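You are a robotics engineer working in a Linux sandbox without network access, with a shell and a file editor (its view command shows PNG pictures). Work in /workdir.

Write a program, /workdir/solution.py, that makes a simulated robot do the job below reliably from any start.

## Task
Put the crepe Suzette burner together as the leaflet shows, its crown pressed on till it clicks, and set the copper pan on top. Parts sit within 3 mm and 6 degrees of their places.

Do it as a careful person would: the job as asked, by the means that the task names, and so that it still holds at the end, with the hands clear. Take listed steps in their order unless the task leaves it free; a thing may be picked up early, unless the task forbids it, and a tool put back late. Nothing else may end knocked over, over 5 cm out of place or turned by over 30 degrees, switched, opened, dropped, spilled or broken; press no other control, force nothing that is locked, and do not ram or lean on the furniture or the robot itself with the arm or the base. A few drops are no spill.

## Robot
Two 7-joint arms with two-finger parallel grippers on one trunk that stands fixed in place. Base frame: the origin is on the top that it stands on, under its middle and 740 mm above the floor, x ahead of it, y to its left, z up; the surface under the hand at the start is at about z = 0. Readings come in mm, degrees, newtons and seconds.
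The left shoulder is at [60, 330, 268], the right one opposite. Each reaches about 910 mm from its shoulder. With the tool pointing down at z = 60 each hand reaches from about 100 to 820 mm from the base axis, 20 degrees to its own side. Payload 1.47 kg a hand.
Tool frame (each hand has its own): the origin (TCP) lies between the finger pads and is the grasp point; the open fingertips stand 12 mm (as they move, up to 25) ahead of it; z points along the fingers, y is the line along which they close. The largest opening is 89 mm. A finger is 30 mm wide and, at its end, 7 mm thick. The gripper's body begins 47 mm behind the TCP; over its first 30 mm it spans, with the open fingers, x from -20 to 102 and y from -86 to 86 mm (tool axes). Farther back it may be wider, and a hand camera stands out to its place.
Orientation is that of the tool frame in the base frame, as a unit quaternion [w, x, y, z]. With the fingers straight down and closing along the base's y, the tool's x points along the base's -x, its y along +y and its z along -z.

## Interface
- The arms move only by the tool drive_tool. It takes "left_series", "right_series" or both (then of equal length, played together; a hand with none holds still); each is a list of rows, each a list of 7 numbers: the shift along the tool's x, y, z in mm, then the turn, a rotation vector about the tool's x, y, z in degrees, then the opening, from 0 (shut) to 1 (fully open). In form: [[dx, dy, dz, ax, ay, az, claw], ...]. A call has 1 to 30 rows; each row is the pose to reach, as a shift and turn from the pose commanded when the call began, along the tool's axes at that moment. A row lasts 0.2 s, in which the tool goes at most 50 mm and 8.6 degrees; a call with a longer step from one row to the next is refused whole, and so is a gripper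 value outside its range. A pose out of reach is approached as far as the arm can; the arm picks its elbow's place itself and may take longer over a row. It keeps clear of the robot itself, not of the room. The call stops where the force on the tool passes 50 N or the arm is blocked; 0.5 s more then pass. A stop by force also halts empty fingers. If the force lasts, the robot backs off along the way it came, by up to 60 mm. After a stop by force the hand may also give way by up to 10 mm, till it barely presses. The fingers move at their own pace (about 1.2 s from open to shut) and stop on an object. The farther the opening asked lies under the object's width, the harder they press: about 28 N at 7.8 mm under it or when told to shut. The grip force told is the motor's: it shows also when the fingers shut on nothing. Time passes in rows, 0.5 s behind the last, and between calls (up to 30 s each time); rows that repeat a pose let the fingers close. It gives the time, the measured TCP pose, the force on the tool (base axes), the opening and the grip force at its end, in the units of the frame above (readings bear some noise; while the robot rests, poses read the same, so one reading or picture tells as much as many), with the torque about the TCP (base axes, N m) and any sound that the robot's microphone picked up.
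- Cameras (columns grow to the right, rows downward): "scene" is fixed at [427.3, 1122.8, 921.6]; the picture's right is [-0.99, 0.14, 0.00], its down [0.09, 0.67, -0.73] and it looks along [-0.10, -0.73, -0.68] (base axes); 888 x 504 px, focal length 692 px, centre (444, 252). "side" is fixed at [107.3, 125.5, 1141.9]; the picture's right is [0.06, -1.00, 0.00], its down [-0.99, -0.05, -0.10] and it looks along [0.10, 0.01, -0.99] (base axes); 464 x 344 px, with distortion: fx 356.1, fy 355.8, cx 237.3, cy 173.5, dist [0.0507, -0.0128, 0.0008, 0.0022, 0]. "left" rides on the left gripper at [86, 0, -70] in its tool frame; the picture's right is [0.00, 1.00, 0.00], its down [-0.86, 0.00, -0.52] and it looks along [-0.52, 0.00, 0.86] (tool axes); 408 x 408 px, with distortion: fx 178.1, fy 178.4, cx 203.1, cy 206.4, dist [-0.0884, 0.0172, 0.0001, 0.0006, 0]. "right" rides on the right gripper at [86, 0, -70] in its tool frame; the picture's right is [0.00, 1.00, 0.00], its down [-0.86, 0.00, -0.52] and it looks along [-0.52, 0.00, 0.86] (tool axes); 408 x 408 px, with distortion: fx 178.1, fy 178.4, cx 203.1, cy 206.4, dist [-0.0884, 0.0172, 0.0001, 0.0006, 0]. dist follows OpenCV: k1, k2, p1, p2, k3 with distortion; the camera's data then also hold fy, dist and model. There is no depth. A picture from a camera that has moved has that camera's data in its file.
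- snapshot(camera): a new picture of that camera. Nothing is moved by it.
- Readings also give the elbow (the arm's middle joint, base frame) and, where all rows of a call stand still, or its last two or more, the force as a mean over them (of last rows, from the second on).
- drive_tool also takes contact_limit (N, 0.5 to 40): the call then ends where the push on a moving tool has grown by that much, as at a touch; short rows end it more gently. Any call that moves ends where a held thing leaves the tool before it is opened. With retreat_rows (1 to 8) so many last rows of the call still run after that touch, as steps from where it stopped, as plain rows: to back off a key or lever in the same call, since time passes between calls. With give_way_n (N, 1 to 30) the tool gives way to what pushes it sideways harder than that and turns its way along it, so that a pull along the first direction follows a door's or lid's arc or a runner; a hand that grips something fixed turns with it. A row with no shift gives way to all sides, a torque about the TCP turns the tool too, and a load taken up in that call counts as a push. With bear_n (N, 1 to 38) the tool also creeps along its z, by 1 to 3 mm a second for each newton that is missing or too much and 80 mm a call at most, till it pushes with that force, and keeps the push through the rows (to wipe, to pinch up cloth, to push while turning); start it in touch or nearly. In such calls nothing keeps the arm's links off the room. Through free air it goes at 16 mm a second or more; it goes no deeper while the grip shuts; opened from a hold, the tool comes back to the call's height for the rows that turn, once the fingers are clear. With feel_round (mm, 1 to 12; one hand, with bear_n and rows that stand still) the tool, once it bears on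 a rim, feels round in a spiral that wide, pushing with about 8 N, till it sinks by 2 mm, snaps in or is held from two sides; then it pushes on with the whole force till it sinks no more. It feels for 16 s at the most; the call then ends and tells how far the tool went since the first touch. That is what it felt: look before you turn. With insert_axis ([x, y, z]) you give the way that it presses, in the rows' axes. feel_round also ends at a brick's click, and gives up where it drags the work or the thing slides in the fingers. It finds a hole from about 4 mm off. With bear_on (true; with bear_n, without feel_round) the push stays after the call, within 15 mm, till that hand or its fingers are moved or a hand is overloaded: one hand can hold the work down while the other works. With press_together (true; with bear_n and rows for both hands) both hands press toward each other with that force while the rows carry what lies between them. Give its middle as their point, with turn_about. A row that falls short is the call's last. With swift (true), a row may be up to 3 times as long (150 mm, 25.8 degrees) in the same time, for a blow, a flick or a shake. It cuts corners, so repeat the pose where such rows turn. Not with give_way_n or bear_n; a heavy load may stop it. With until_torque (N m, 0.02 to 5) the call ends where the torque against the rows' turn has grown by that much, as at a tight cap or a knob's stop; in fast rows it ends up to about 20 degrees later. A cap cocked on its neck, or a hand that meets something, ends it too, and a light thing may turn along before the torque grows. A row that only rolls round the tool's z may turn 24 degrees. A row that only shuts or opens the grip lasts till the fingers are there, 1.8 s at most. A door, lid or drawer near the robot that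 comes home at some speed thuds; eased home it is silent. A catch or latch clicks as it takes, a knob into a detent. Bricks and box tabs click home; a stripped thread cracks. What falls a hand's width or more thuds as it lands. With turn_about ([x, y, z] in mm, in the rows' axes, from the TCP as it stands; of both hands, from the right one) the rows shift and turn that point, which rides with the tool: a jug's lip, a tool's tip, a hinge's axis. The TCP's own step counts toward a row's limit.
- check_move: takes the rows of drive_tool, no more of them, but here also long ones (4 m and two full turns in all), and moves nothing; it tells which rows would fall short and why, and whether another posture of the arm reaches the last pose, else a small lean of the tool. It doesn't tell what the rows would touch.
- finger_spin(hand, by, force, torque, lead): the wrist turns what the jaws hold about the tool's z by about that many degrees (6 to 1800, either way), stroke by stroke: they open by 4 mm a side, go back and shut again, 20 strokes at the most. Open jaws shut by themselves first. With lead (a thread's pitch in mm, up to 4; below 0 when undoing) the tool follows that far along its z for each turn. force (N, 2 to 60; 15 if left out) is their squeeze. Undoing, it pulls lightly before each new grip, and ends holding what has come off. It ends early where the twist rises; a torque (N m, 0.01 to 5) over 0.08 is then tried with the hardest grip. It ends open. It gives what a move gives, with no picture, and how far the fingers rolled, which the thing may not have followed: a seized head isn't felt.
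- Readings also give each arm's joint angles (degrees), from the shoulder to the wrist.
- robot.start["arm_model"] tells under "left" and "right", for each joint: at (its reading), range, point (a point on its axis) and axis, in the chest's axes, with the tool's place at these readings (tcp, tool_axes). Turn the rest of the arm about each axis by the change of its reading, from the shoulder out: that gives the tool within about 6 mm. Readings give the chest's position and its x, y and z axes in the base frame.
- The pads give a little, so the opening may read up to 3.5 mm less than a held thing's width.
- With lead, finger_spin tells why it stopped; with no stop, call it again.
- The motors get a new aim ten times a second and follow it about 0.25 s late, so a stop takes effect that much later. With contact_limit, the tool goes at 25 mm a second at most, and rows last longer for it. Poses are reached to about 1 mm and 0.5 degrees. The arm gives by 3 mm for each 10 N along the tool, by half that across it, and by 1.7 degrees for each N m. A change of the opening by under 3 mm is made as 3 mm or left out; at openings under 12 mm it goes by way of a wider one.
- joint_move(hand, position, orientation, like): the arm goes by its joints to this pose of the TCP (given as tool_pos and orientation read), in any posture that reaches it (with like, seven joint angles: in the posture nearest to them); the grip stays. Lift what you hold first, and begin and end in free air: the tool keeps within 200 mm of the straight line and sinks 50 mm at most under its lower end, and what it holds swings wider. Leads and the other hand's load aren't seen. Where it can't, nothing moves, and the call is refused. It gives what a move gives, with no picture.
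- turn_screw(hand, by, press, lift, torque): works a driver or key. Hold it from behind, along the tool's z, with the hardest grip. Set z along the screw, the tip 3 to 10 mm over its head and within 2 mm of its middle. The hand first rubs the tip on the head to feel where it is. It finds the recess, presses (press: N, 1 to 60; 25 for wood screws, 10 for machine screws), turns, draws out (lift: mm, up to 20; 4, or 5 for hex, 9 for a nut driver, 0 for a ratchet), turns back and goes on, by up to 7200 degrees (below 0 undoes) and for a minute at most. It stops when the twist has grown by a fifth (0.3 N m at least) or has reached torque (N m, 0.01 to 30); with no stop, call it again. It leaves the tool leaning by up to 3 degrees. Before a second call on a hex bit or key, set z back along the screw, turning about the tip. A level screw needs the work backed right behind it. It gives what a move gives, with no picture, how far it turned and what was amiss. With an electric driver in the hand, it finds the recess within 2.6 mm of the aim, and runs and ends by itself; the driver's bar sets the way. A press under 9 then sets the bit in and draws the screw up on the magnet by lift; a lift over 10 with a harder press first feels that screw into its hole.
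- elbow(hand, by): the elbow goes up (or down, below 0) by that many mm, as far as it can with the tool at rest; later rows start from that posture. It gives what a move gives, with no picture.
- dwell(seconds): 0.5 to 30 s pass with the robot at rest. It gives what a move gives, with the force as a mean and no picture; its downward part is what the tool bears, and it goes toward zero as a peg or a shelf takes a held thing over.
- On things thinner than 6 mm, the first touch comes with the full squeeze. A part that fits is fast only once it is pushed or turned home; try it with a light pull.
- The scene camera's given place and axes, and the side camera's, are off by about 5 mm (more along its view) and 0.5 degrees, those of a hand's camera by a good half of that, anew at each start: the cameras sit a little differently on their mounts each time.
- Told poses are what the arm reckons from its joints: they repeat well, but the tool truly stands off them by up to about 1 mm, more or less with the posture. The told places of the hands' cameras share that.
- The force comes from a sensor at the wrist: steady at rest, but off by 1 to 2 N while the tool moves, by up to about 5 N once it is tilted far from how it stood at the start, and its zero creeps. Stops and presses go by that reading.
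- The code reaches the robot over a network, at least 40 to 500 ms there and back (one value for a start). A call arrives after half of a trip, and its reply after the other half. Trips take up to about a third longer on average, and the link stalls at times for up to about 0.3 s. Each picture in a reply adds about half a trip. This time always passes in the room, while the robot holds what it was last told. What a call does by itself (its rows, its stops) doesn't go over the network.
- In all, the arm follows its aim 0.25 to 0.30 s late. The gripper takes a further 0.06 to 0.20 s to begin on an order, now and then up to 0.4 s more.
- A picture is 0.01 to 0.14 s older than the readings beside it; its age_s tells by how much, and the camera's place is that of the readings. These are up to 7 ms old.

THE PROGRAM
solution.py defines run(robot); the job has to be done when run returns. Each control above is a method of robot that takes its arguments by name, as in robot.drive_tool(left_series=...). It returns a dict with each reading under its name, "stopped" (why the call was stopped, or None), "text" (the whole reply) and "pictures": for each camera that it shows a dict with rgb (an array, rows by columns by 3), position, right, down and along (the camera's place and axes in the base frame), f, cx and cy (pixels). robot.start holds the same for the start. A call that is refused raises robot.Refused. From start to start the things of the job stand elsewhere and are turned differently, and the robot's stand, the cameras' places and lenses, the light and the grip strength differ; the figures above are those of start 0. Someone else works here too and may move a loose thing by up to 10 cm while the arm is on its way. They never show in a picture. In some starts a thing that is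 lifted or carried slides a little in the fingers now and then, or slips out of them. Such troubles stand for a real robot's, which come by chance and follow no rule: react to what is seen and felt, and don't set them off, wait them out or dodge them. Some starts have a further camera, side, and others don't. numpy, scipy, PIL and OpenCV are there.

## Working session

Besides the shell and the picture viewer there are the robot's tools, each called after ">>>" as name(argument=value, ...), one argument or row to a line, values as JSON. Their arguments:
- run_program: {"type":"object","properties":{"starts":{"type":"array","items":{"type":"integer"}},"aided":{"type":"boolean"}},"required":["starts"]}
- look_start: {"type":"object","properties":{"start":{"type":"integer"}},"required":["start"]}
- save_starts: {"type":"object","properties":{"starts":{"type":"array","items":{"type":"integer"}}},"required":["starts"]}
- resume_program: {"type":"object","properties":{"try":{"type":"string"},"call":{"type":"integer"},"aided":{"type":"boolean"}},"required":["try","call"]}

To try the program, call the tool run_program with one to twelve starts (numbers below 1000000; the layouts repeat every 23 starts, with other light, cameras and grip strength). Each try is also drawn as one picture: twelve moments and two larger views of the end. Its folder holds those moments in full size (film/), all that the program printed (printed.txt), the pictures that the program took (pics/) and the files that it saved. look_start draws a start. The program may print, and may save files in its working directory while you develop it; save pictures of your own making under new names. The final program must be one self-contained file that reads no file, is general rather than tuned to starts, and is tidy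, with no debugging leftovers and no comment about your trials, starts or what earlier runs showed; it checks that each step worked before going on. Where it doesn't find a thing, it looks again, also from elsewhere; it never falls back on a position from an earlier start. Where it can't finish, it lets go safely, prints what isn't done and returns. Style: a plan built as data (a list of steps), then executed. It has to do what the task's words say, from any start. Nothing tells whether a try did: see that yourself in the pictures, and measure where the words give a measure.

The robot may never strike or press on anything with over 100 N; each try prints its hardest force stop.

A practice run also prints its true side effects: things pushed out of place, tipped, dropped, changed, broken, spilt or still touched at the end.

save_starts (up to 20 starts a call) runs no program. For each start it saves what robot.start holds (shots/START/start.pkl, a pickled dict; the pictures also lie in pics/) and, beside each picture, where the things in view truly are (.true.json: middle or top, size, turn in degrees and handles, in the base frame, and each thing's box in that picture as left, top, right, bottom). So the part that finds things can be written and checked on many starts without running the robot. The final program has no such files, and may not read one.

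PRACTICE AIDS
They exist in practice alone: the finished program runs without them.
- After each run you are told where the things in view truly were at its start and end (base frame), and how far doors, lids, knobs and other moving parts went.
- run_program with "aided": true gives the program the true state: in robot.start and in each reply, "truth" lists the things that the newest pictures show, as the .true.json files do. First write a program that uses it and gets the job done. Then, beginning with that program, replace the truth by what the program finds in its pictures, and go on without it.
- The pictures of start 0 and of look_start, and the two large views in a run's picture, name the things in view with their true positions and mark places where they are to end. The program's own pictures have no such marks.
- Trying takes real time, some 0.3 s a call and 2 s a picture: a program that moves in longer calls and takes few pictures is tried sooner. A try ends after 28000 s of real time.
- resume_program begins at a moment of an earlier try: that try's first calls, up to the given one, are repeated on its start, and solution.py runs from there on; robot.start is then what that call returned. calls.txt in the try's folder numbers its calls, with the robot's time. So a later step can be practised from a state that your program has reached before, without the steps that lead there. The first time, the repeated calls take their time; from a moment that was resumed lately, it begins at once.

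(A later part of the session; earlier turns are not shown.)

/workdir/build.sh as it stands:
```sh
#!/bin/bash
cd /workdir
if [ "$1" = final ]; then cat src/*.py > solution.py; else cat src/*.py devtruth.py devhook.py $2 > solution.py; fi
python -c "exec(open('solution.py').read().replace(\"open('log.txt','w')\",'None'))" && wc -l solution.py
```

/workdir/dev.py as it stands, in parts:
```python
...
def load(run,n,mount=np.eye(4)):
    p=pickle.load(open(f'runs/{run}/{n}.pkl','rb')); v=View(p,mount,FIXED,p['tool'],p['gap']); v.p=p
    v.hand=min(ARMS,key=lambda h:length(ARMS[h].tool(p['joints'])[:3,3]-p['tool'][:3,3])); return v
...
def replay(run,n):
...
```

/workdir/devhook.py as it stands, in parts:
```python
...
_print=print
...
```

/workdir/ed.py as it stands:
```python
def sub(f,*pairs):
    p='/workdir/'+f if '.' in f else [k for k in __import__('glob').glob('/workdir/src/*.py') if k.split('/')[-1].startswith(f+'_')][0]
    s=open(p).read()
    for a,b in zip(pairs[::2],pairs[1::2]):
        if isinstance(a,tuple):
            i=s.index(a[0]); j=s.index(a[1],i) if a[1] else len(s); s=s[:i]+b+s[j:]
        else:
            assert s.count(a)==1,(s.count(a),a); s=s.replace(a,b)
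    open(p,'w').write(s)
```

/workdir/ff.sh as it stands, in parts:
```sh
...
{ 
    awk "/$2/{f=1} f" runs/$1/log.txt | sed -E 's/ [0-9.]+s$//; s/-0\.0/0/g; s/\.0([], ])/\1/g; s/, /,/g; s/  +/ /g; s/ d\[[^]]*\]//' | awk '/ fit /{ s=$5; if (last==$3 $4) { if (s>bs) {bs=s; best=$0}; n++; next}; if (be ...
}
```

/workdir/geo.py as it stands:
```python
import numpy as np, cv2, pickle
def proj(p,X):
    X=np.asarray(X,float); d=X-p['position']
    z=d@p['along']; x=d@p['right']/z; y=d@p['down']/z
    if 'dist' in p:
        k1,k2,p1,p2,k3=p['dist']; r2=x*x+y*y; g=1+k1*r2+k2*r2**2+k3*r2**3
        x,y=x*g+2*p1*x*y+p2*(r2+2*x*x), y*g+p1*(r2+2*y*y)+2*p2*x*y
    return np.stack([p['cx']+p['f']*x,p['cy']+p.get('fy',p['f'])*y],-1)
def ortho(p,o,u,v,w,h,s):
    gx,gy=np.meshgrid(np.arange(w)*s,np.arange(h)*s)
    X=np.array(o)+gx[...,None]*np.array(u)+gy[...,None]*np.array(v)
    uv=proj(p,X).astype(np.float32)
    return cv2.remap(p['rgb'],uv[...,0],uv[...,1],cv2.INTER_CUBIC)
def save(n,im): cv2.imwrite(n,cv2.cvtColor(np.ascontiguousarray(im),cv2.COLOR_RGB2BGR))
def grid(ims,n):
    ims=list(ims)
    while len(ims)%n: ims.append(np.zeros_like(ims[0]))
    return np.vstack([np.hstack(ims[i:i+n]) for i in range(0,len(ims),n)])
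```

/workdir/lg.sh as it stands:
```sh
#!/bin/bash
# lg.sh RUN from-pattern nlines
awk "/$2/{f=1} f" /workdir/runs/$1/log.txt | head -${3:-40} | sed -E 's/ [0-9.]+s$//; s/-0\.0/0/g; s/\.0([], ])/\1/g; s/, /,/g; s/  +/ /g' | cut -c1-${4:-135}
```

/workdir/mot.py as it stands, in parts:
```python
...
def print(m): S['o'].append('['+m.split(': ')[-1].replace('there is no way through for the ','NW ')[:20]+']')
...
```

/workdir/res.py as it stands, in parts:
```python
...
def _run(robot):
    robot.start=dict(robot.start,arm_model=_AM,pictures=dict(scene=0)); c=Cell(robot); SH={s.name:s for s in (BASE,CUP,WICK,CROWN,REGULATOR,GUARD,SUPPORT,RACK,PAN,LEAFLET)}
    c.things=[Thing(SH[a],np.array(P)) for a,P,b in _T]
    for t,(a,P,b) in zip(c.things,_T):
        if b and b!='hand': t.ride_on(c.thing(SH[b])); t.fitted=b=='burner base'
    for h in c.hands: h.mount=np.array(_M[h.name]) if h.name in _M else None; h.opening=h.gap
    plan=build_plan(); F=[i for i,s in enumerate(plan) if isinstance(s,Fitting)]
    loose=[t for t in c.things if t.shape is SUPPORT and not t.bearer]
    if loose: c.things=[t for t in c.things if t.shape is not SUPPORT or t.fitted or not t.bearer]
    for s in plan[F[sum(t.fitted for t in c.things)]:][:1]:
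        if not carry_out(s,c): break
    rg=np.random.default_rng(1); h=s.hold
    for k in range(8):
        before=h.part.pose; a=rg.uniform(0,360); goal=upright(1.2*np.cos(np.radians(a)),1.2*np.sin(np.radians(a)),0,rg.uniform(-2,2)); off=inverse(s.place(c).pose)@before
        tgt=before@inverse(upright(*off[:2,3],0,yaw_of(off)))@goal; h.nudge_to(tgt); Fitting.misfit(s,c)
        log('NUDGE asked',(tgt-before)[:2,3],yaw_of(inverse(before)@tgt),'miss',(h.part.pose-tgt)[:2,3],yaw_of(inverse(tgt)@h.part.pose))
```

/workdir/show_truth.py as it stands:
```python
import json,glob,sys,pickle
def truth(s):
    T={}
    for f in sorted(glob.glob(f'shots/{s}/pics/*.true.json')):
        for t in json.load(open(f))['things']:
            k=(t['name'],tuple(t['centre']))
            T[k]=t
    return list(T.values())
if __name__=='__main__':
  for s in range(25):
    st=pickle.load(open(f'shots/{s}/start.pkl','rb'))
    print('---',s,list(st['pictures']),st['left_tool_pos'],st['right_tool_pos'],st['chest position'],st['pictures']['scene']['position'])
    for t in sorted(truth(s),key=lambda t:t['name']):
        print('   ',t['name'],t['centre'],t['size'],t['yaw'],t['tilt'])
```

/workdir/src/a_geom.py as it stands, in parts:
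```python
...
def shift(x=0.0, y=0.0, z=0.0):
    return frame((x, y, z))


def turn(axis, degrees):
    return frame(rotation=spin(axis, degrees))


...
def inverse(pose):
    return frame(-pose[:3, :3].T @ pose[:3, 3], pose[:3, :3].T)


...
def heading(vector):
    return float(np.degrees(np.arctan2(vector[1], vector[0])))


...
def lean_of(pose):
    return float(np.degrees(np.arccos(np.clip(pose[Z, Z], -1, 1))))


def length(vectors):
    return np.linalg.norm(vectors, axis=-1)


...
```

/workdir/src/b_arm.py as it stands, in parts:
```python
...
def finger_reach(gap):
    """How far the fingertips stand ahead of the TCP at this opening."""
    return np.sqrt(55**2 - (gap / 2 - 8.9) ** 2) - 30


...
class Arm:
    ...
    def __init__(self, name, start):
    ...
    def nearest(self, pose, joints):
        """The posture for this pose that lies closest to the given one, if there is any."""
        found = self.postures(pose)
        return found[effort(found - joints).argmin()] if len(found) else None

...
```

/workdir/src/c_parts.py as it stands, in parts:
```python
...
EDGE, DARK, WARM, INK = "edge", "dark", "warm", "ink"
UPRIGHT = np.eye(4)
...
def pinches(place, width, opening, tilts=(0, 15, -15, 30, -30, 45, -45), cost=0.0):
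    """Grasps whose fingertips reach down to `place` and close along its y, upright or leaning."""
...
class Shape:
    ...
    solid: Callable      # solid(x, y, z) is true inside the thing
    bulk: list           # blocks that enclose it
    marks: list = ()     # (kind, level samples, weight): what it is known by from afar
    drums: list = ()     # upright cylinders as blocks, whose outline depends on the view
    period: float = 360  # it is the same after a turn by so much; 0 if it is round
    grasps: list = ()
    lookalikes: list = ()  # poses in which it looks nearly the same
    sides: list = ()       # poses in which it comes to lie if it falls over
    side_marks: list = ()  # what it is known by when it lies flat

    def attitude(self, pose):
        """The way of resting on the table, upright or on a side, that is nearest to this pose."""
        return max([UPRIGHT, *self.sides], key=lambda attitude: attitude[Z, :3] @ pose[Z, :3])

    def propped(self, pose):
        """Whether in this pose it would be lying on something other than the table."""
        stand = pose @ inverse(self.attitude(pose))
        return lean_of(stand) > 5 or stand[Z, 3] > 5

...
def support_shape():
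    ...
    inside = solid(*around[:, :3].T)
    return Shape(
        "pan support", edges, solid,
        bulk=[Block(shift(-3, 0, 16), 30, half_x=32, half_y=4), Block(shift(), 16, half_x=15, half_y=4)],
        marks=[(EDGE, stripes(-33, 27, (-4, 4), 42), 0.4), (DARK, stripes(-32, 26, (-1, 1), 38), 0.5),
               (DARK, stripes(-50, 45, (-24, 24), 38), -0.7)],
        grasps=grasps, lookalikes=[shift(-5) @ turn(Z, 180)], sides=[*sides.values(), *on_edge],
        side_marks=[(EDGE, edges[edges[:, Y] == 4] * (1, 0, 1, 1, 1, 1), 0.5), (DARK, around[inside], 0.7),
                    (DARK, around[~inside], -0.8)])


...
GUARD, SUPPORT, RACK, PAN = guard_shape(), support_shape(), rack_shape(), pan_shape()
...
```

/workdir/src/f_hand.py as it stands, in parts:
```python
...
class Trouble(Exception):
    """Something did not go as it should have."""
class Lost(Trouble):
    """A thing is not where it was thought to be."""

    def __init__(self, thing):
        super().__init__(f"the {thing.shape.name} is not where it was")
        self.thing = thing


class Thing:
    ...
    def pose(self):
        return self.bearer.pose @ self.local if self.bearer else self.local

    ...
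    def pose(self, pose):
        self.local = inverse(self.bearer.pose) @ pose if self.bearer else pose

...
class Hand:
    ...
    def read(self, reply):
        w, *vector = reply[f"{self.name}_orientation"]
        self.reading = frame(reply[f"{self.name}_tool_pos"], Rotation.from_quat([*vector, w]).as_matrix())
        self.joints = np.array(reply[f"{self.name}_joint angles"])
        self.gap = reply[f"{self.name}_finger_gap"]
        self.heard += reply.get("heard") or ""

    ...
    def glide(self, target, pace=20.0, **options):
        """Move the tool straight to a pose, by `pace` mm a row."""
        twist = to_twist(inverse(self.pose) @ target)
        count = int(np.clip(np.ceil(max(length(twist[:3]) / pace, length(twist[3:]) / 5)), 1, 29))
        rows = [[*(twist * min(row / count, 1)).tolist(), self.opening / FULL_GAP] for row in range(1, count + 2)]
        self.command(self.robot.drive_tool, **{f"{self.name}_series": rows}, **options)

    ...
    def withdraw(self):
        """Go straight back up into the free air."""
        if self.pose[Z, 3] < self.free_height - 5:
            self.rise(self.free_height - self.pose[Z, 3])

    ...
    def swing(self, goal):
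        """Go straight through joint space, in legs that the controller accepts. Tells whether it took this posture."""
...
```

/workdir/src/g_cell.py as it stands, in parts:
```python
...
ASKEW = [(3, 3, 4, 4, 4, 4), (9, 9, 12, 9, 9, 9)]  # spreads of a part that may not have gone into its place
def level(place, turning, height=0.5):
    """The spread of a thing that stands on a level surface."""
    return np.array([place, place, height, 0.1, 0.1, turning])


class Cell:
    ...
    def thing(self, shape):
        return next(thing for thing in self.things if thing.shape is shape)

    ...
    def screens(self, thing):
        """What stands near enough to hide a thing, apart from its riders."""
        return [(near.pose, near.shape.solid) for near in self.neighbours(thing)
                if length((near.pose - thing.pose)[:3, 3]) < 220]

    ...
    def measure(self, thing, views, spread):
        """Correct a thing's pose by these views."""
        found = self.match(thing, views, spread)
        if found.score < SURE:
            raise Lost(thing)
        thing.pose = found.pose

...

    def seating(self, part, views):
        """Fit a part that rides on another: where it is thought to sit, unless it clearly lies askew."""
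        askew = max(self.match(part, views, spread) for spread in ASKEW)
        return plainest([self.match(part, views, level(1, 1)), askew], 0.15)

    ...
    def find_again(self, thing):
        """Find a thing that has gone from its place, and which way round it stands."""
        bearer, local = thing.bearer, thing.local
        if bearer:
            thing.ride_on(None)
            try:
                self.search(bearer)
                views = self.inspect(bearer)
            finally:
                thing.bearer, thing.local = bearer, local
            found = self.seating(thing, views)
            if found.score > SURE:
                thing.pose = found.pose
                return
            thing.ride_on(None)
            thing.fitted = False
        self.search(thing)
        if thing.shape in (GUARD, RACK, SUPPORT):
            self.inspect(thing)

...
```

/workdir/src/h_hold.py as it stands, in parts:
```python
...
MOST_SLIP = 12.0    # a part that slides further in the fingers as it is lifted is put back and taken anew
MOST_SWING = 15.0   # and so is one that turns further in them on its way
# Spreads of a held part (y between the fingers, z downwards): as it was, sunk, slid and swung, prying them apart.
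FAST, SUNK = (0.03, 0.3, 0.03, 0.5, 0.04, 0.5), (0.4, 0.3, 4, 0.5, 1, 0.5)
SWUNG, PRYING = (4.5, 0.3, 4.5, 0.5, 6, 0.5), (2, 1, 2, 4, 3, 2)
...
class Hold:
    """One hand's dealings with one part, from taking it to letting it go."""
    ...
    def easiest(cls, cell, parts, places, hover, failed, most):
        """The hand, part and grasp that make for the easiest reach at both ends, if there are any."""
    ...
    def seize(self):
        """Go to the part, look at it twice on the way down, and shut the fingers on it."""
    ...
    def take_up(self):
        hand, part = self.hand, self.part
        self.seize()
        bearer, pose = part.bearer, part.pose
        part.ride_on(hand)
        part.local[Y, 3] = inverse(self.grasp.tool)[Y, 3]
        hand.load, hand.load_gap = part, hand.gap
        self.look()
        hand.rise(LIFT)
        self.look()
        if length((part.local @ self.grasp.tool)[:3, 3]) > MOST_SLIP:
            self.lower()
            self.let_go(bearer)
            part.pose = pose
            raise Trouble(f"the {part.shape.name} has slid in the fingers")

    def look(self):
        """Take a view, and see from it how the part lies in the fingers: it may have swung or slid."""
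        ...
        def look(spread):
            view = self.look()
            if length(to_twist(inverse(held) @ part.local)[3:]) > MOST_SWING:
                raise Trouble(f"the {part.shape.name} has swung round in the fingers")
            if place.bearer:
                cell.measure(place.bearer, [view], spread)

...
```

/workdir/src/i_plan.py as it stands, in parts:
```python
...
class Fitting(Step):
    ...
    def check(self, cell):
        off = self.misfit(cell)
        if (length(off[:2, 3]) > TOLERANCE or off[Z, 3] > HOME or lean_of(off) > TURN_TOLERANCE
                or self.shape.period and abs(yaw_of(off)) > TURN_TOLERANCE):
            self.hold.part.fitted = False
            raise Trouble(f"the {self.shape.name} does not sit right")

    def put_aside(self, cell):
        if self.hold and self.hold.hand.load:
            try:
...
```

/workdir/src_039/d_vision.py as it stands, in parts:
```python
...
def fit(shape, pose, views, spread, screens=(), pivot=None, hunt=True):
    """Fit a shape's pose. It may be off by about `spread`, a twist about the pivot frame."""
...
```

```bash
cd /workdir; awk '/set pan support 2/{f=1} f' runs/040_start89/log.txt | grep -v plain | awk '!/ fit /||/ v\[[0-9]+, /' | sed -n 13,75p | sed -E 's/ [0-9.]+s$//; s/-0\.0/0/g; s/\.0([], ])/\1/g; s/, /,/g; s/  +/ /g' | cut -c1-130; cat sv.py; grep -h "grip_force\|grip force" runs/040_start72/*.txt | head -3
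```

```text
385 drive l [442.4,263.7,80.5] F [0,0,0] gap 20.2 
385 PRINT set pan support 2 in its notch: the pan support has slid in the fingers
385 --- choice left cost 7.62 grasp 7 tilt 0.0
387 drive l [442.2,263.9,162.5] F [0,0,0] gap 20.2 
388 drive l [442.2,263.9,162.3] F [0,0,0] gap 20.2 
393 joint l [424.7,302.6,162.4] F [0,0,0] gap 20.2 q [8,-15,-3,144,-1,51,-59] dq 3.2 
397 drive l [422.8,302.9,97.9] F [0,0,0] gap 20.2 
397 fit support v[83,84] s0.44 e189 d[0.1,0.1,-0.1,0,0,-0.4] err[1.1 1 z2.8/-8 y1.1 t0.1/38]
401 drive l [424.5,297.7,51.9] F [0,0,0] gap 20.2 
402 drive l [424.6,297.7,52] F [0,0,0] gap 7.6 
402 held z -0.39 off [0,-0.5,9,-0.3,13.1,-1.2]
404 drive l [424.6,297.6,80] F [0,0,-1] gap 7.6 
404 held z 11.92 off [-6.1,0,20,-0.3,3.1,-0.3]
407 drive l [424.1,297.8,63] F [0,0,-1] gap 7.6 
409 drive l [424.2,297.9,63.1] F [0,0,0] gap 20.2 
409 PRINT set pan support 2 in its notch: the pan support has slid in the fingers
409 --- choice right cost 8.17 grasp 2 tilt 15.0
411 drive l [424.6,297.9,162.2] F [0,0,0] gap 20.2 
413 joint l [203.2,534.2,343.2] F [0,0,0] gap 20.2 q [-53,-45,-1,135,0,90,1] dq 1.6 
417 joint r [413.8,-308.7,312.2] F [0,0,-1] gap 88.9 q [-5,-30,5,133,6,71,-15] dq 0.26 
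419 joint r [291.9,54.7,264.7] F [0,0,-1] gap 88.9 q [43,-16,12,131,12,51,-31] dq 0.78 
424 joint r [272.9,130.9,184.7] F [0,0,-1] gap 88.9 q [51,8,9,116,17,54,90] dq 0.16 
432 joint r [335.5,120.1,185] F [0,0,-1] gap 88.9 q [55,13,4,108,-1,59,-140] dq 4 
435 joint r [341.7,73.1,265.2] F [0,0,0] gap 88.9 q [55,3,0,107,0,70,-85] dq 0.42 
439 joint r [265.9,94.7,184.5] F [0,0,-1] gap 88.9 q [60,3,5,121,0,56,44] dq 4.6 
439 mount [-0.26,1.88,-8.27,-0.32,0.07,-0.54] score 0.81 err[1.7 1.5 z0.3/0 y0.4 t0.1/0]
443 drive r [266.2,94.6,184.6] F [0,0,-1] gap 22 
447 joint r [446.3,258.3,164.4] F [0,0,0] gap 22 q [50,47,5,62,11,65,-68] dq 3.06 
451 drive r [445.6,258.7,98.6] F [0,0,-1] gap 22 
451 fit support v[92,93] s0.39 e184 d[-0.1,0.2,0.1,0,0,0.3] err[5.1 -6 z2.7/-8 y-0.2 t0.2/37]
455 drive r [442.6,261.6,53.7] F [0,0,-1] gap 22 
456 drive r [442.4,261.5,53.5] F [0,0,-1] gap 7.6 
456 held z -14.11 off [5.6,-0.4,19.4,-0.3,1,0.6]
459 drive r [443.1,261.7,81.6] F [0,0,-2] gap 7.6 
459 held z 13.92 off [5.5,-0.5,19.4,-0.2,1,0.8]
461 drive r [442.6,261.6,62.1] F [0,0,-2] gap 7.6 
462 drive r [442.6,261.5,62] F [0,0,-1] gap 20.2 
462 PRINT set pan support 2 in its notch: the pan support has slid in the fingers
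462 --- choice right cost 9.51 grasp 10 tilt 30.0
465 drive r [442.9,261.8,164.8] F [0,0,0] gap 20.2 
468 joint l [147.6,824.5,436.6] F [0,0,0] gap 20.2 q [-73,10,-8,70,1,100,-1] dq 8 
470 drive r [443,261.7,164.8] F [0,0,-1] gap 20.2 
474 joint r [426.6,298.7,166.4] F [0,0,-1] gap 20.5 q [54,46,-1,67,33,57,101] dq 0.78 
478 drive r [424.7,297.7,100.5] F [0,0,-1] gap 20.2 
478 fit support v[96,97] s0.50 e159 d[-1.2,0,0.2,0,0,0] err[4.2 -5.8 z3.5/-8 y2.2 t0.1/37]
482 drive r [423.1,297.8,57] F [0,0,-1] gap 20.2 
483 drive r [424.4,297.5,56.8] F [0,0,-1] gap 7.6 
483 held z -2.34 off [3.2,0.5,2.9,-2.5,-9.8,-0.8]
486 drive r [423.7,296.9,84.6] F [0,0,-2] gap 7.6 
486 held z 5.34 off [6.5,1,23.7,-2.6,-12.4,-0.5]
488 drive r [423.8,297.5,76.2] F [0,0,-2] gap 7.6 
489 drive r [423.8,297.5,76.4] F [0,0,-1] gap 20.2 
489 PRINT set pan support 2 in its notch: the pan support has slid in the fingers
489 --- choice left cost 10.79 grasp 1 tilt 15.0
491 drive r [423.7,297.1,166.1] F [0,0,-1] gap 20.2 
494 joint r [565.6,-281.4,339] F [1,0,-1] gap 20.2 q [1,1,-2,100,16,75,50] dq 2.3 
496 joint r [202,-533.9,342.2] F [0,0,-1] gap 20.2 q [-54,-45,-1,135,0,90,1] dq 1.4 
497 drive l [147.6,824.6,436.3] F [0,0,0] gap 22.7 
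499 joint l [468.1,577.2,321.4] F [0,0,0] gap 22.7 q [-47,-4,9,108,16,73,50] dq 3.16 
501 joint l [442.5,264.1,165.4] F [-1,1,0] gap 22.7 q [-28,-19,32,146,32,46,100] dq 0.49 
506 drive l [439.4,262.8,99.5] F [0,0,0] gap 22.7 
506 fit support v[100,101] s0.81 e234 d[0,0.1,-0.1,0,0,-0.1] err[1 -0.1 z3.4/4 y0.7 t0.1/0]
509 drive l [440.4,263.8,55.1] F [0,0,0] gap 22.7 
from dev import *
# sv.py RUN shape-word n1 n2 ... : overlay of the believed pose (from the next pickle if it has the same pose of the hand) after a refit
run,word=sys.argv[1:3]; ims=[]
for n in map(int,sys.argv[3:]):
    c,v=replay(run,n); ts=[t for t in c.things if word in t.shape.name]
    t=min(ts,key=lambda t:length((t.pose-v.pose)[:3,3])); f=fit(c.whole(t),t.pose,[v],[1.5,1.5,1,1,1,1],c.screens(t))
    im=draw(v,[(c.whole(t),f.pose,c.screens(t))],4,label=f'{n} s{f.score:.2f}'); ims.append(im)
save('v/a.png',pack(ims,1800))
```

```bash
cd /workdir; cat devtruth.py; python - <<'E'
import pickle
p=pickle.load(open('/workdir/runs/040_start89/v82.pkl','rb'))
print([t for t in p['truth'] if 'support' in t['name']])
E
cat > hv.py <<'E'
import glob,re,pickle,numpy as np
out=[]
for d in sorted(glob.glob('runs/0[2-9][0-9]_*')):
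    if int(d[5:8])<26: continue
    for f in glob.glob(d+'/v*.pkl'):
        p=pickle.load(open(f,'rb'))
        if not p.get('truth') or p['tool'] is None: continue
        H=[(n,P) for n,P,b in p['things'] if b=='hand']
        if not H: continue
        n,P=H[0]
        if np.linalg.norm(P[:3,3]-p['tool'][:3,3])>150: continue
        T=[t for t in p['truth'] if t['name'].split()[-1]==n.split()[-1]]
        if not T: continue
        t=min(T,key=lambda t:np.linalg.norm(np.array(t['middle'][:2])-P[:2,3]))
        out.append((d[5:],int(f.split('/v')[1][:-4]),n.split()[-1],t['tilt'],round(float(np.degrees(np.arccos(min(P[2,2],1)))))))
out.sort(); pickle.dump(out,open('HV.pkl','wb')); print(len(out)); 
from collections import Counter; print(Counter(o[2] for o in out))
for o in out:
    if abs(o[3]-o[4])>8: print(o,end=' ')
E
python hv.py
```

```text
def truth_pose(t):
    n=t['name']; P=upright(*t['centre'][:2],0,t['yaw'])
    if n=='flame regulator': return REGULATOR,P@shift(0,47.5)@turn(Z,-90)
    if n=='copper pan': return PAN,P@shift(-55)
    if n=='pan support': return SUPPORT,P@shift(2.5,0,4)
    S={'burner base':BASE,'fuel cup':CUP,'wick block':WICK,'burner crown':CROWN,'copper wind guard':GUARD,'slotted block':RACK,'leaflet':LEAFLET}.get(n)
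    return S,P
[{'name': 'pan support', 'centre': [314.0, 52.0, 95.0], 'size': [64.0, 8.0, 49.0], 'yaw': -76.0, 'tilt': 0, 'foot_top_z': [70.0, 119.0]}, {'name': 'pan support', 'centre': [434.0, 281.0, 31.0], 'size': [64.0, 8.0, 49.0], 'yaw': -64.0, 'tilt': 38, 'foot_top_z': [-8.0, 70.0]}, {'name': 'pan support', 'centre': [472.0, 305.0, 29.0], 'size': [64.0, 8.0, 49.0], 'yaw': -64.0, 'tilt': 0, 'foot_top_z': [4.0, 53.0]}]Traceback (most recent call last):
  File "/workdir/hv.py", line 14, in <module>
    t=min(T,key=lambda t:np.linalg.norm(np.array(t['middle'][:2])-P[:2,3]))
  File "/workdir/hv.py", line 14, in <lambda>
    t=min(T,key=lambda t:np.linalg.norm(np.array(t['middle'][:2])-P[:2,3]))
                                                 ~^^^^^^^^^^
KeyError: 'middle'
```

```bash
cd /workdir; sed -i "s/t\['middle'\]/t['centre']/" hv.py; python hv.py
```

```text
2308
Counter({'support': 816, 'regulator': 273, 'cup': 252, 'pan': 248, 'crown': 244, 'guard': 240, 'block': 235})
('026_start27', 80, 'regulator', 12, 0) ('026_start27', 89, 'regulator', 10, 0) ('026_start27', 107, 'regulator', 12, 0) ('026_start33', 57, 'crown', 11, 0) ('026_start33', 136, 'support', 0, 31) ('026_start33', 137, 'support', 0, 28) ('027_start33', 244, 'support', 14, 0) ('027_start33', 245, 'support', 14, 0) ('027_start33', 246, 'support', 14, 0) ('027_start33', 247, 'support', 14, 0) ('027_start33', 248, 'support', 14, 1) ('027_start33', 249, 'support', 14, 0) ('027_start33', 250, 'support', 14, 0) ('027_start33', 251, 'support', 14, 1) ('027_start33', 252, 'support', 14, 1) ('032_start36', 22, 'support', 11, 0) ('032_start36', 23, 'support', 12, 0) ('037_start67', 47, 'crown', 12, 0) ('039_start68', 48, 'crown', 12, 0) ('039_start70', 99, 'support', 38, 0) ('039_start70', 100, 'support',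 28, 0) ('039_start70', 101, 'support', 28, 0) ('039_start70', 102, 'support', 29, 0) ('039_start70', 103, 'support', 30, 0) ('039_start70', 104, 'support', 32, 0) ('039_start70', 105, 'support', 33, 0) ('039_start70', 110, 'support', 55, 13) ('039_start70', 111, 'support', 55, 13) ('039_start70', 112, 'support', 43, 0) ('039_start70', 113, 'support', 36, 0) ('039_start70', 114, 'support', 37, 1) ('040_start72', 130, 'pan', 18, 0) ('040_start72', 138, 'pan', 12, 0) ('040_start89', 82, 'support', 38, 0) ('040_start89', 85, 'support', 38, 0) ('040_start89', 86, 'support', 38, 13) ('040_start89', 94, 'support', 37, 0) ('040_start89', 95, 'support', 37, 1) ('040_start89', 98, 'support', 37, 0) ('040_start89', 99, 'support', 37, 10) 
```

```bash
cd /workdir; cat > hb.py <<'E'
exec(open('dev.py').read())
HV=pickle.load(open('HV.pkl','rb')); k=int(sys.argv[1]); word=sys.argv[2]; out=[]
HV=[o for o in HV if o[2]==word]
for run,n,w,tilt,_ in HV[k::2]:
    try: c,v=replay(run,n)
    except Exception as e: continue
    H=[h for h in c.hands if h.load and h.name==v.p['camera']]
    if not H: continue
    hand=H[0]; part=hand.load
    pivot = hand.pose @ shift(z=finger_reach(hand.gap) - 10) @ turn(Y, heading(-hand.pose[Z, [Z, X]]))
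    def match(spread,sunk=0,swing=0):
        f=fit(part.shape, pivot@shift(z=sunk)@turn(Y,swing)@inverse(pivot)@part.pose,[v],spread,c.screens(part),pivot)
        return (f.score,f.extent,lean_of(f.pose),f.pose)
    r=dict(run=run,n=n,tilt=tilt,F=match(FAST),S=match(SUNK),P=match(PRYING),W={(s,w):match(SWUNG,s,w) for s in (0,9,18) for w in (0,-20,20,-40,40)})
    out.append(r)
pickle.dump(out,open(f'hb_{word}{k}.pkl','wb'))
E
export OMP_NUM_THREADS=1 OPENBLAS_NUM_THREADS=1; time (python hb.py 0 support & python hb.py 1 support; wait)
```

```text
real	3m29.321s
user	6m40.818s
sys	0m9.569s
```

```bash
cd /workdir; cat > hb2.py <<'E'
import pickle,numpy as np,sys
R=sorted(sum((pickle.load(open(f'hb_support{k}.pkl','rb')) for k in (0,1)),[]),key=lambda r:(r['run'],r['n']))
def pick(F,extra=None):
    best=max(f[0] for f in F); return next(f for f in F if f[0]>best-.06-7/(f[1]+20))
bad=[0,0,0]
for r in R:
    W=r['W']; w0=max((W[s,0] for s in (0,9,18)),key=lambda f:f[0]); w1=max(W.values(),key=lambda f:f[0]); w2=max((W[s,w] for s in (0,9) for w in (-20,20,-40,40)),key=lambda f:f[0])
    a=pick([r['F'],r['S'],w0,r['P']]); b=pick([r['F'],r['S'],w0,r['P'],w1]); c=pick([r['F'],r['S'],w0,r['P'],w2])
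    e=[abs(x[2]-r['tilt'])>6 for x in (a,b,c)]; bad=np.add(bad,e)
    if any(e): print(r['run'],r['n'],'true',r['tilt'],*[f'| s{x[0]:.2f} e{x[1]:.0f} t{x[2]:.0f}' for x in (r['F'],a,b,c)])
print(len(R),bad)
E
python hb2.py
```

```text
026_start33 136 true 0 | s0.44 e56 t31 | s0.82 e51 t29 | s0.82 e51 t29 | s0.82 e51 t29
026_start33 137 true 0 | s0.53 e95 t28 | s0.79 e67 t28 | s0.79 e67 t28 | s0.79 e67 t28
026_start40 102 true 8 | s0.41 e64 t0 | s0.67 e65 t0 | s0.76 e61 t9 | s0.76 e61 t9
026_start40 103 true 8 | s0.71 e63 t0 | s0.71 e63 t0 | s0.85 e57 t9 | s0.85 e57 t9
026_start40 104 true 8 | s0.60 e59 t0 | s0.66 e60 t1 | s0.80 e56 t11 | s0.80 e56 t11
027_start33 86 true 0 | s0.66 e63 t0 | s0.66 e63 t0 | s0.84 e60 t19 | s0.84 e60 t19
027_start33 243 true 0 | s0.66 e121 t0 | s0.70 e110 t13 | s0.70 e110 t13 | s0.70 e110 t13
027_start33 244 true 14 | s0.61 e111 t0 | s0.61 e111 t0 | s0.61 e111 t0 | s0.61 e111 t0
027_start33 245 true 14 | s0.62 e110 t0 | s0.62 e110 t0 | s0.62 e110 t0 | s0.62 e110 t0
027_start33 246 true 14 | s0.60 e110 t0 | s0.60 e110 t0 | s0.60 e110 t0 | s0.60 e110 t0
027_start33 247 true 14 | s0.64 e111 t0 | s0.65 e110 t0 | s0.65 e110 t0 | s0.65 e110 t0
027_start33 248 true 14 | s0.63 e112 t1 | s0.64 e112 t1 | s0.64 e112 t1 | s0.64 e112 t1
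027_start33 249 true 14 | s0.68 e113 t0 | s0.68 e113 t0 | s0.68 e113 t0 | s0.68 e113 t0
027_start33 250 true 14 | s0.68 e112 t0 | s0.68 e112 t0 | s0.68 e112 t0 | s0.68 e112 t0
027_start33 251 true 14 | s0.69 e112 t1 | s0.69 e112 t1 | s0.69 e112 t1 | s0.69 e112 t1
027_start33 252 true 14 | s0.69 e113 t1 | s0.69 e113 t1 | s0.69 e113 t1 | s0.69 e113 t1
032_start36 22 true 11 | s0.35 e95 t0 | s0.87 e95 t2 | s0.87 e95 t2 | s0.87 e95 t2
032_start36 23 true 12 | s0.87 e95 t0 | s0.87 e95 t0 | s0.87 e95 t0 | s0.87 e95 t0
033_start41 101 true 0 | s0.51 e52 t0 | s0.51 e52 t0 | s0.71 e16 t35 | s0.71 e16 t35
037_start56 79 true 8 | s0.34 e63 t0 | s0.76 e63 t1 | s0.76 e63 t1 | s0.76 e63 t1
037_start56 80 true 7 | s0.66 e63 t0 | s0.66 e63 t0 | s0.66 e63 t0 | s0.66 e63 t0
039_start69 79 true 1 | s0.27 e37 t0 | s0.58 e32 t8 | s0.58 e32 t8 | s0.58 e32 t8
039_start70 99 true 38 | s0.30 e84 t1 | s0.82 e68 t10 | s0.82 e68 t10 | s0.82 e68 t10
039_start70 100 true 28 | s0.58 e88 t0 | s0.58 e88 t0 | s0.62 e88 t2 | s0.62 e88 t2
039_start70 101 true 28 | s0.54 e88 t0 | s0.54 e88 t0 | s0.54 e88 t0 | s0.54 e88 t0
039_start70 102 true 29 | s0.47 e78 t0 | s0.47 e78 t0 | s0.47 e78 t0 | s0.47 e78 t0
039_start70 103 true 30 | s0.42 e73 t0 | s0.42 e73 t0 | s0.42 e73 t0 | s0.42 e73 t0
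039_start70 104 true 32 | s0.36 e71 t0 | s0.36 e71 t0 | s0.49 e69 t1 | s0.44 e67 t0
039_start70 105 true 33 | s0.36 e70 t0 | s0.50 e67 t0 | s0.50 e67 t0 | s0.50 e67 t0
039_start70 110 true 55 | s0.14 e7 t13 | s0.14 e7 t13 | s0.39 e12 t11 | s0.39 e12 t11
039_start70 111 true 55 | s0.23 e28 t13 | s0.23 e28 t13 | s0.66 e18 t53 | s0.66 e18 t53
039_start70 112 true 43 | s0.29 e59 t0 | s0.80 e55 t7 | s0.80 e55 t7 | s0.80 e55 t7
039_start70 113 true 36 | s0.60 e47 t0 | s0.60 e47 t0 | s0.60 e47 t0 | s0.60 e47 t0
039_start70 114 true 37 | s0.52 e26 t1 | s0.52 e26 t1 | s0.68 e27 t1 | s0.68 e27 t1
039_start72 117 true 1 | s0.31 e30 t0 | s0.31 e30 t0 | s0.49 e22 t9 | s0.31 e30 t0
040_start89 82 true 38 | s0.44 e56 t0 | s0.72 e67 t7 | s0.72 e67 t7 | s0.72 e67 t7
040_start89 85 true 38 | s0.28 e46 t0 | s0.61 e48 t13 | s0.80 e12 t54 | s0.78 e61 t37
040_start89 86 true 38 | s0.36 e82 t13 | s0.57 e61 t3 | s0.77 e78 t40 | s0.77 e78 t40
040_start89 94 true 37 | s0.44 e62 t0 | s0.74 e74 t1 | s0.74 e74 t1 | s0.74 e74 t1
040_start89 95 true 37 | s0.70 e76 t1 | s0.70 e76 t1 | s0.70 e76 t1 | s0.70 e76 t1
040_start89 98 true 37 | s0.35 e22 t0 | s0.66 e40 t10 | s0.66 e40 t10 | s0.66 e40 t10
040_start89 99 true 37 | s0.35 e83 t10 | s0.60 e86 t13 | s0.60 e86 t13 | s0.60 e86 t13
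040_start95 95 true 1 | s0.47 e34 t0 | s0.47 e34 t0 | s0.54 e36 t7 | s0.54 e36 t7
816 [39 38 36]
```

```bash
cd /workdir; python - <<'E'
from ed import sub
sub('h','''        if length((part.local @ self.grasp.tool)[:3, 3]) > MOST_SLIP:
''','''        if length((part.local @ self.grasp.tool)[:3, 3]) > MOST_SLIP or hand.gap > hand.load_gap + MOST_PRYING:
''',
'''            raise Trouble(f"the {part.shape.name} has slid in the fingers")
''','''            raise Lost(part, "has slid in the fingers")
''',
'''MOST_SWING = 15.0   # and so is one that turns further in them on its way
''','''MOST_PRYING = 1.0   # so is one that pries them further apart
MOST_SWING = 15.0   # and one that turns further in them on its way
''')
sub('f','''    def __init__(self, thing):
        super().__init__(f"the {thing.shape.name} is not where it was")
''','''    def __init__(self, thing, how="is not where it was"):
        super().__init__(f"the {thing.shape.name} {how}")
''')
sub('c','''    side_marks: list = ()  # what it is known by when it lies flat
''','''    side_marks: list = ()  # what it is known by when it lies flat
    tips: list = ()        # poses into which it may tip in a slot
''',
'''                    (DARK, around[~inside], -0.8)])
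''','''                    (DARK, around[~inside], -0.8)],
        tips=[shift(z=25) @ turn(Y, angle) @ shift(z=-25) for angle in (-54, -36, -18, 18, 36, 54)])
''')
sub('g','''    def seating(self, part, views):
        """Fit a part that rides on another: where it is thought to sit, unless it clearly lies askew."""
        askew = max(self.match(part, views, spread) for spread in ASKEW)
''','''    def seating(self, part, views, tips=()):
        """Fit a part that rides on another: where it is thought to sit, unless it clearly lies askew."""
        askew = max(self.match(part, views, spread, part.pose @ tip) for spread in ASKEW for tip in [UPRIGHT, *tips])
''','''            found = self.seating(thing, views)
''','''            found = self.seating(thing, views, thing.shape.tips)
''')
sub('i','''            self.hold.part.fitted = False
            raise Trouble(f"the {self.shape.name} does not sit right")
''','''            self.hold.part.fitted = False
            if self.shape.tips:
                cell.find_again(self.hold.part)
            raise Trouble(f"the {self.shape.name} does not sit right")
''')
E
awk '/set pan support 2/{f=1} f' runs/040_start89/log.txt | grep -n "PRINT" | head -2; grep -n " 36[0-9]\.[0-9] s" runs/040_start89/calls.txt; ./lg.sh 040_start72 "set the pan on top" 150 | grep -v " fit \|plain" | head -50
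```

```text
31:385 PRINT set pan support 2 in its notch: the pan support has slid in the fingers
62:409 PRINT set pan support 2 in its notch: the pan support has slid in the fingers
185:185 360.9 s drive_tool
186:186 362.5 s drive_tool
187:187 362.8 s snapshot
188:188 364.6 s drive_tool
189:189 364.8 s snapshot
190:190 367.4 s drive_tool
191:191 369.0 s joint_move
192:192 369.2 s snapshot
574 ===== set the pan on top
574 --- choice left cost 13.1 grasp 23 tilt 39.8
585 joint r [432.4,-330.7,361.8] F [0,0,-1] gap 16.7 q [0,-20,0,115,0,85,0] dq 0.4 
587 drive l [309.4,324.8,213.6] F [0,0,0] gap 12.2 
589 joint l [471.3,144.2,238.9] F [0,0,1] gap 12.2 q [29,-4,8,123,-31,65,-147] dq 0.28 
592 joint l [400.8,-227.6,138.7] F [0,0,0] gap 12.2 q [54,36,19,91,-61,59,-162] dq 0.15 
597 drive l [379.8,-229.7,53.7] F [0,0,0] gap 12.2 
600 drive l [402.8,-227.7,27.2] F [0,0,0] gap 12.2 
602 drive l [403.9,-227.8,28.6] F [2,0,3] gap 5.7 
602 held z -0.14 off [-0.3,-1.2,1.6,-1.6,0.1,0.1]
604 drive l [402.2,-227.6,56.1] F [0,-1,-2] gap 8 
604 held z 9.06 off [-2,-0.4,4.1,8.1,4.9,-0.8]
612 joint l [421.3,-202.4,49] F [0,-1,-4] gap 7.2 q [61,48,12,85,-66,66,-140] dq 1.35 
613 joint l [369.9,-104.8,114.8] F [0,0,-4] gap 6.1 q [60,33,14,98,-52,80,-129] dq 1.5 
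614 joint l [432.5,-20.6,199.6] F [0,0,-4] gap 5.7 q [45,25,20,97,-48,90,-132] dq 0.25 
616 joint l [383.2,94.3,199.8] F [0,0,-4] gap 5.7 q [34,24,16,95,-23,107,-104] dq 0.79 
618 joint l [304,12.7,199.5] F [0,0,-4] gap 5.7 q [19,17,18,107,25,94,-49] dq 0.79 
619 joint l [408.3,73.9,154.4] F [0,0,-4] gap 5.7 q [9,20,10,111,33,84,-46] dq 2.1 
620 joint l [367.6,135.1,49.8] F [0,0,-4] gap 5.7 q [3,13,6,142,58,57,-55] dq 0.93 
622 joint l [402.9,232.6,49.5] F [1,-1,-4] gap 6.8 q [-23,11,15,145,58,54,-55] dq 1.73 
623 joint l [402.5,232.2,154.6] F [0,0,-4] gap 10.6 q [-38,-7,27,145,54,70,-43] dq 1.79 
624 joint l [294.3,308.6,199.9] F [1,-1,-3] gap 7.2 q [-31,-28,-2,155,37,87,-45] dq 1.72 
625 joint l [228.1,357.7,191.7] F [0,0,-3] gap 6.5 q [-45,-38,-12,162,26,91,-46] dq 1.85 
633 joint l [340,422.7,199.9] F [0,-1,-3] gap 4.2 q [-35,-24,-15,153,41,74,-34] dq 0.16 
634 joint l [340.6,424,201] F [0,0,0] gap 0 q [-35,-24,-15,152,41,73,-34] dq 13.81 STOP stopped (left hand): the held thing left the to
634 PRINT set the pan on top: the copper pan is not where it was
636 joint l [284.8,386.2,282.6] F [0,0,0] gap 0 q [-24,-43,-1,144,11,88,-36] dq 0.97 
637 joint l [350.2,362.6,240] F [0,0,1] gap 0 q [-11,-36,4,147,3,70,-29] dq 0.91 
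641 joint l [344.3,355.7,287.9] F [0,0,0] gap 0 q [-15,-32,1,135,11,85,96] dq 0.81 
642 joint l [403.6,298.5,240.1] F [0,0,0] gap 0 q [-4,-25,8,138,4,66,102] dq 0.77 
642 cand pan l0.50 [417.33,398.48] err[20.8 -5.2 z0.0/-27 y-8.5 t0.0/11]
655 joint l [441.7,384.9,300.2] F [0,0,0] gap 0 q [-2,-28,-1,136,-11,61,-139] dq 0.3 
655 cand pan l0.50 [417.33,398.48] err[20.8 -5.2 z0.0/-27 y-8.5 t0.0/11]
655 --- choice left cost 12.48 grasp 4 tilt 39.8
687 drive l [441.7,384.9,300.2] F [0,-1,0] gap 12.2 
692 joint l [459.4,336.7,135.4] F [0,0,1] gap 12.2 q [26,26,-13,106,-23,91,68] dq 0.33 
697 drive l [477.3,316.8,46.7] F [0,0,1] gap 12.2 
700 drive l [461.6,337.7,26] F [0,0,3] gap 11.8 
702 drive l [460.6,338.7,26.2] F [0,2,4] gap 5.3 
702 held z 14.62 off [-2.8,3,0.4,2.1,-0.3,1.5]
704 drive l [461.3,337.6,54.6] F [1,-1,-2] gap 9.9 
704 held z 21.32 off [-1.4,-0.2,2.8,-11.9,-0.3,1.3]
707 drive l [460.8,337.9,134.2] F [0,0,-4] gap 5.7 
710 joint l [487.9,359,113.5] F [0,0,-4] gap 5.7 q [24,32,-13,101,-25,89,59] dq 0.28 
712 joint l [452.6,253.4,153.4] F [0,0,-4] gap 5.7 q [8,26,24,105,-35,100,69] dq 1.89 
713 joint l [357,221.3,198.7] F [0,0,-4] gap 5.7 q [-4,7,48,123,-31,99,67] dq 4.12 
715 joint l [266.7,168.6,204.7] F [0,0,-3] gap 5.7 q [-9,-18,66,135,-14,90,55] dq 0.29 
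716 joint l [243.6,172.6,189.9] F [0,0,-4] gap 5.7 q [-11,-22,73,138,-11,89,52] dq 0.45 
716 held z 176.22 off [-2.1,1.8,4.3,-0.4,2.1,1.1]
```

```bash
cd /workdir; grep -n " 57[3-5]\.[0-9] s" runs/040_start72/calls.txt; ./lg.sh 040_start72 "set the pan on top" 6; awk '/===== set the pan on top/{exit} /fit .* v\[/{l=$0} END{print l}' runs/040_start72/log.txt | cut -c1-60
```

```text
322:322 574.5 s drive_tool
323:323 574.6 s snapshot
574 ===== set the pan on top
574 --- choice left cost 13.1 grasp 23 tilt 39.8
585 joint r [432.4,-330.7,361.8] F [0,0,-1] gap 16.7 q [0,-20,0,115,0,85,0] dq 0.4 
587 drive l [309.4,324.8,213.6] F [0,0,0] gap 12.2 
589 joint l [471.3,144.2,238.9] F [0,0,1] gap 12.2 q [29,-4,8,123,-31,65,-147] dq 0.28 
592 joint l [400.8,-227.6,138.7] F [0,0,0] gap 12.2 q [54,36,19,91,-61,59,-162] dq 0.15 
574   fit support v[124, 125] s0.69 e199 d[0.6, -0.8, -0.1, 
```

```bash
cd /workdir; python mkres.py 040_start72 125; python - <<'E'
s=open('/workdir/res.py').read()
s=s[:s.index("    for s in plan[F[")]+'''    pan=c.thing(PAN); G=list(PAN.grasps)
    for ang,deep in [(270,0),(270,3.4),(22.5,0),(90,0),(90,3.4),(337.5,0),(270,0),(258.75,0),(258.75,3.4),(270,3.4)]:
        on_wall = shift(76, 0, 9.8) @ turn(Y, 39.8)
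        PAN.grasps=[replace(g,inset=34) for way in (90,-90) for g in pinches(turn(Z,ang)@on_wall@turn(Z,way),3,12,[0],0)]
        hold=Hold.easiest(c,[pan],[pan.pose],60,[],60)
        if not hold: _print(ang,'no hold'); continue
        h=hold.hand; og=h.grip
        def grip(o):
            if o==0 and deep:
                og(8.5); h.glide(h.pose@shift(z=deep),pace=1,contact_limit=6)
            og(o)
        h.grip=grip
        try: hold.seize()
        except Trouble as t: _print(ang,t); continue
        finally: del h.grip
        low=h.pose; out=[]; depth=(inverse(pan.pose@hold.grasp.tool)@h.pose)[Z,3]
        def note():
            r=robot.dwell(seconds=1.0) if 0 else robot.r.dwell(seconds=1.0); out.append(f"{r[h.name+'_finger_gap']}/{r[h.name+'_grip_force']:.0f}/{r[h.name+'_force'][2]:.1f}")
        note(); h.glide(shift(z=28)@low,12); note(); note()
        for z in (60,28):
            h.swing(h.arm.nearest(shift(z=z)@low,h.joints)); out.append(str(h.gap))
        note(); h.glide(low,5,contact_limit=8); h.grip(12); h.glide(h.pose@shift(z=-37)); h.withdraw()
        _print(h.name[0],ang,deep,f'd{depth:.1f}',*out)
        c.measure(pan,[c.look(h.name)],level(6,4))
'''
open('/workdir/res.py','w').write(s)
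E
./build.sh dev res.py
```

```text
2456 solution.py
```

>>> resume_program(
  try="040_start72",
  call=323,
  aided=true,
)

```text
start 72: the program ran to its end; ended at 702 s after 76 calls; force stops 0; side effects: none; picture: runs/041_start72/film.png
truly, at the start (base frame, mm): burner base middle [254.0, 267.0, 36.0], turned -163.0 degrees; fuel cup middle [459.0, 190.0, 18.0], turned 117.0 degrees; wick block middle [302.0, 613.0, 27.0], turned 63.0 degrees; flame regulator middle [480.0, 327.0, 8.0], turned 150.0 degrees; copper wind guard middle [315.0, 61.0, 42.0], turned -1.0 degrees; pan support middle [291.0, 442.0, 29.0], turned -102.0 degrees; pan support middle [335.0, 433.0, 29.0], turned -102.0 degrees; pan support middle [379.0, 423.0, 29.0], turned -102.0 degrees; copper pan middle [499.0, -277.0, 22.0], turned -87.0 degrees; burner crown middle [143.0, 485.0, 7.0], turned 177.0 degrees; leaflet middle [661.0, 150.0, 133.0], turned -90.0 degrees
truly, at the end (base frame, mm): burner base middle [254.0, 267.0, 36.0], turned -163.0 degrees; fuel cup middle [254.0, 267.0, 42.0], turned 164.0 degrees; wick block middle [254.0, 268.0, 55.0], turned 23.0 degrees; flame regulator middle [240.0, 314.0, 72.0], turned -163.0 degrees; copper wind guard middle [254.0, 267.0, 58.0], turned -164.0 degrees; pan support middle [200.0, 281.0, 95.0], turned 166.0 degrees; pan support middle [293.0, 307.0, 95.0], turned 46.0 degrees; pan support middle [270.0, 213.0, 95.0], turned -74.0 degrees; copper pan middle [507.0, -260.0, 22.0], turned -82.0 degrees; burner crown middle [254.0, 267.0, 57.0], turned 149.0 degrees; can of fruit middle [707.0, -370.0, 58.0], turned -96.0 degrees; slotted block middle [334.0, 430.0, 8.0], turned -101.0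 degrees
l 270 0 d-0.8 5.7/27/3.1 7.6/28/-4.1 7.6/28/-4.2 7.6 7.6 7.6/28/-4.1
l 270 3.4 d2.7 5.7/27/3.7 5.7/27/-4.3 5.7/28/-4.2 5.7 5.7 5.7/28/-4.1
r 22.5 0 d-0.1 5.3/27/1.7 5.3/27/-5.3 5.3/27/-5.2 5.3 5.3 5.3/27/-5.1
90 no hold
90 no hold
   ~~~~~~~^^^^^^^^^^^^^^^^^^^^^^^^^^^^^^^^^^^^^^^^
  File "solution.py", line 1323, in swing
    raise Trouble(f"the {self.name} arm was stopped: {stopped}")
<run_path>.Trouble: the right arm was stopped: stopped (right hand): the held thing left the tool; the commanded pose is now the measured one
```

```bash
cd /workdir; tail -22 runs/041_start72/log.txt | grep -v "^ \|fit" | cut -c1-150 | head -12; python - <<'E'
s=open('/workdir/res.py').read()
s=s.replace("[(270,0),(270,3.4),(22.5,0),(90,0),(90,3.4),(337.5,0),(270,0),(258.75,0),(258.75,3.4),(270,3.4)]","[(270,8),(270,5),(270,2),(225,8),(225,0),(225,4),(258.75,8),(258.75,0),(180,8),(180,4)]")
s=s.replace("og(8.5); h.glide(h.pose@shift(z=deep),pace=1,contact_limit=6)","og(8.5); h.glide(h.pose@shift(z=deep),pace=1,contact_limit=4)")
s=s.replace("            h.swing(h.arm.nearest(shift(z=z)@low,h.joints)); out.append(str(h.gap))","            h.glide(shift(z=z)@low,30); out.append(str(h.gap))")
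open('/workdir/res.py','w').write(s)
E
./build.sh dev res.py
```

```text
679 --- choice right cost 6.3 grasp 0 tilt 39.8
681 drive r [554.2, -315.6, 137.6] F [-0.0, -0.0, -1.0] gap 12.2  
685 joint r [474.9, -306.7, 138.5] F [-0.0, 0.0, -1.0] gap 12.2 q [-68, -1, 54, 139, 53, 55, -37] dq 20.65  
690 drive r [469.0, -326.9, 54.2] F [0.0, -0.0, -1.0] gap 12.2  
692 drive r [474.5, -306.1, 27.7] F [-0.0, -0.0, -1.0] gap 12.2  
694 drive r [475.0, -305.5, 28.5] F [1.0, 2.0, 2.0] gap 5.3  
697 drive r [474.1, -306.2, 55.4] F [0.0, 0.0, -5.0] gap 5.3  
702 joint r [476.1, -305.8, 89.3] F [-0.0, -0.0, -1.0] gap 0.0 q [-66, 11, 54, 140, 49, 43, -38] dq 2.62 STOP stopped (right hand): the held thing lef
702 Traceback (most recent call last):
<run_path>.Trouble: the right arm was stopped: stopped (right hand): the held thing left the tool; the commanded pose is now the measured one

2456 solution.py
```

>>> resume_program(
  try="040_start72",
  call=323,
  aided=true,
)

```text
start 72: the program ran to its end; ended at 919 s after 215 calls; force stops 0; side effects: none; picture: runs/042_start72/film.png
truly, at the start (base frame, mm): burner base middle [254.0, 267.0, 36.0], turned -163.0 degrees; fuel cup middle [459.0, 190.0, 18.0], turned 117.0 degrees; wick block middle [302.0, 613.0, 27.0], turned 63.0 degrees; flame regulator middle [480.0, 327.0, 8.0], turned 150.0 degrees; copper wind guard middle [315.0, 61.0, 42.0], turned -1.0 degrees; pan support middle [291.0, 442.0, 29.0], turned -102.0 degrees; pan support middle [335.0, 433.0, 29.0], turned -102.0 degrees; pan support middle [379.0, 423.0, 29.0], turned -102.0 degrees; copper pan middle [499.0, -277.0, 22.0], turned -87.0 degrees; burner crown middle [143.0, 485.0, 7.0], turned 177.0 degrees;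 leaflet middle [661.0, 150.0, 133.0], turned -90.0 degrees
truly, at the end (base frame, mm): burner base middle [254.0, 267.0, 36.0], turned -163.0 degrees; wick block middle [254.0, 268.0, 55.0], turned 23.0 degrees; flame regulator middle [240.0, 314.0, 72.0], turned -163.0 degrees; copper wind guard middle [254.0, 267.0, 58.0], turned -164.0 degrees; pan support middle [200.0, 281.0, 95.0], turned 166.0 degrees; pan support middle [293.0, 307.0, 95.0], turned 46.0 degrees; pan support middle [270.0, 213.0, 95.0], turned -74.0 degrees; copper pan middle [497.0, -285.0, 22.0], turned -88.0 degrees; burner crown middle [254.0, 267.0, 57.0], turned 149.0 degrees; leaflet middle [661.0, 150.0, 133.0], turned -90.0 degrees; can of fruit middle [707.0, -370.0, 58.0], turned -96.0 degrees; slotted block middle [334.0, 430.0, 8.0], turned -101.0 degrees
l 270 8 d1.5 5.7/27/2.6 5.7/27/-4.1 5.7/28/-4.1 5.7 0.0 0.0/21/0.3
l 270 5 d1.1 5.7/27/3.1 5.7/27/-4.0 5.7/27/-4.0 5.7 5.7 5.7/27/-4.0
l 270 2 d0.9 5.7/27/1.4 5.7/28/-4.2 5.7/27/-4.1 5.7 5.7 5.7/27/-3.9
l 225 8 d6.4 5.7/26/0.3 5.7/27/-4.3 5.7/28/-4.2 5.7 5.7 5.7/27/-4.2
l 225 0 d-1.2 5.7/27/2.8 5.7/27/-4.2 5.7/28/-4.2 5.7 5.7 5.7/27/-4.3
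l 225 4 d1.4 5.7/27/3.0 5.7/27/-4.0 5.7/28/-4.1 5.7 5.7 5.7/28/-4.1
l 258.75 8 d5.9 3.0/26/2.0 3.0/26/-3.7 3.0/26/-3.6 3.0 3.0 3.0/26/-3.7
l 258.75 0 d-0.4 3.0/26/3.2 3.0/26/-3.8 3.0/26/-3.9 3.0 3.0 3.0/25/-3.8
r 180 8 d0.7 5.7/27/1.8 5.7/28/-5.7 5.7/27/-5.5 5.7 5.7 5.7/27/-5.5
r 180 4 d0.2 5.7/27/1.6 0.0/21/-1.2 0.0/21/-1.2 0.0 0.0 0.0/21/-1.2
```

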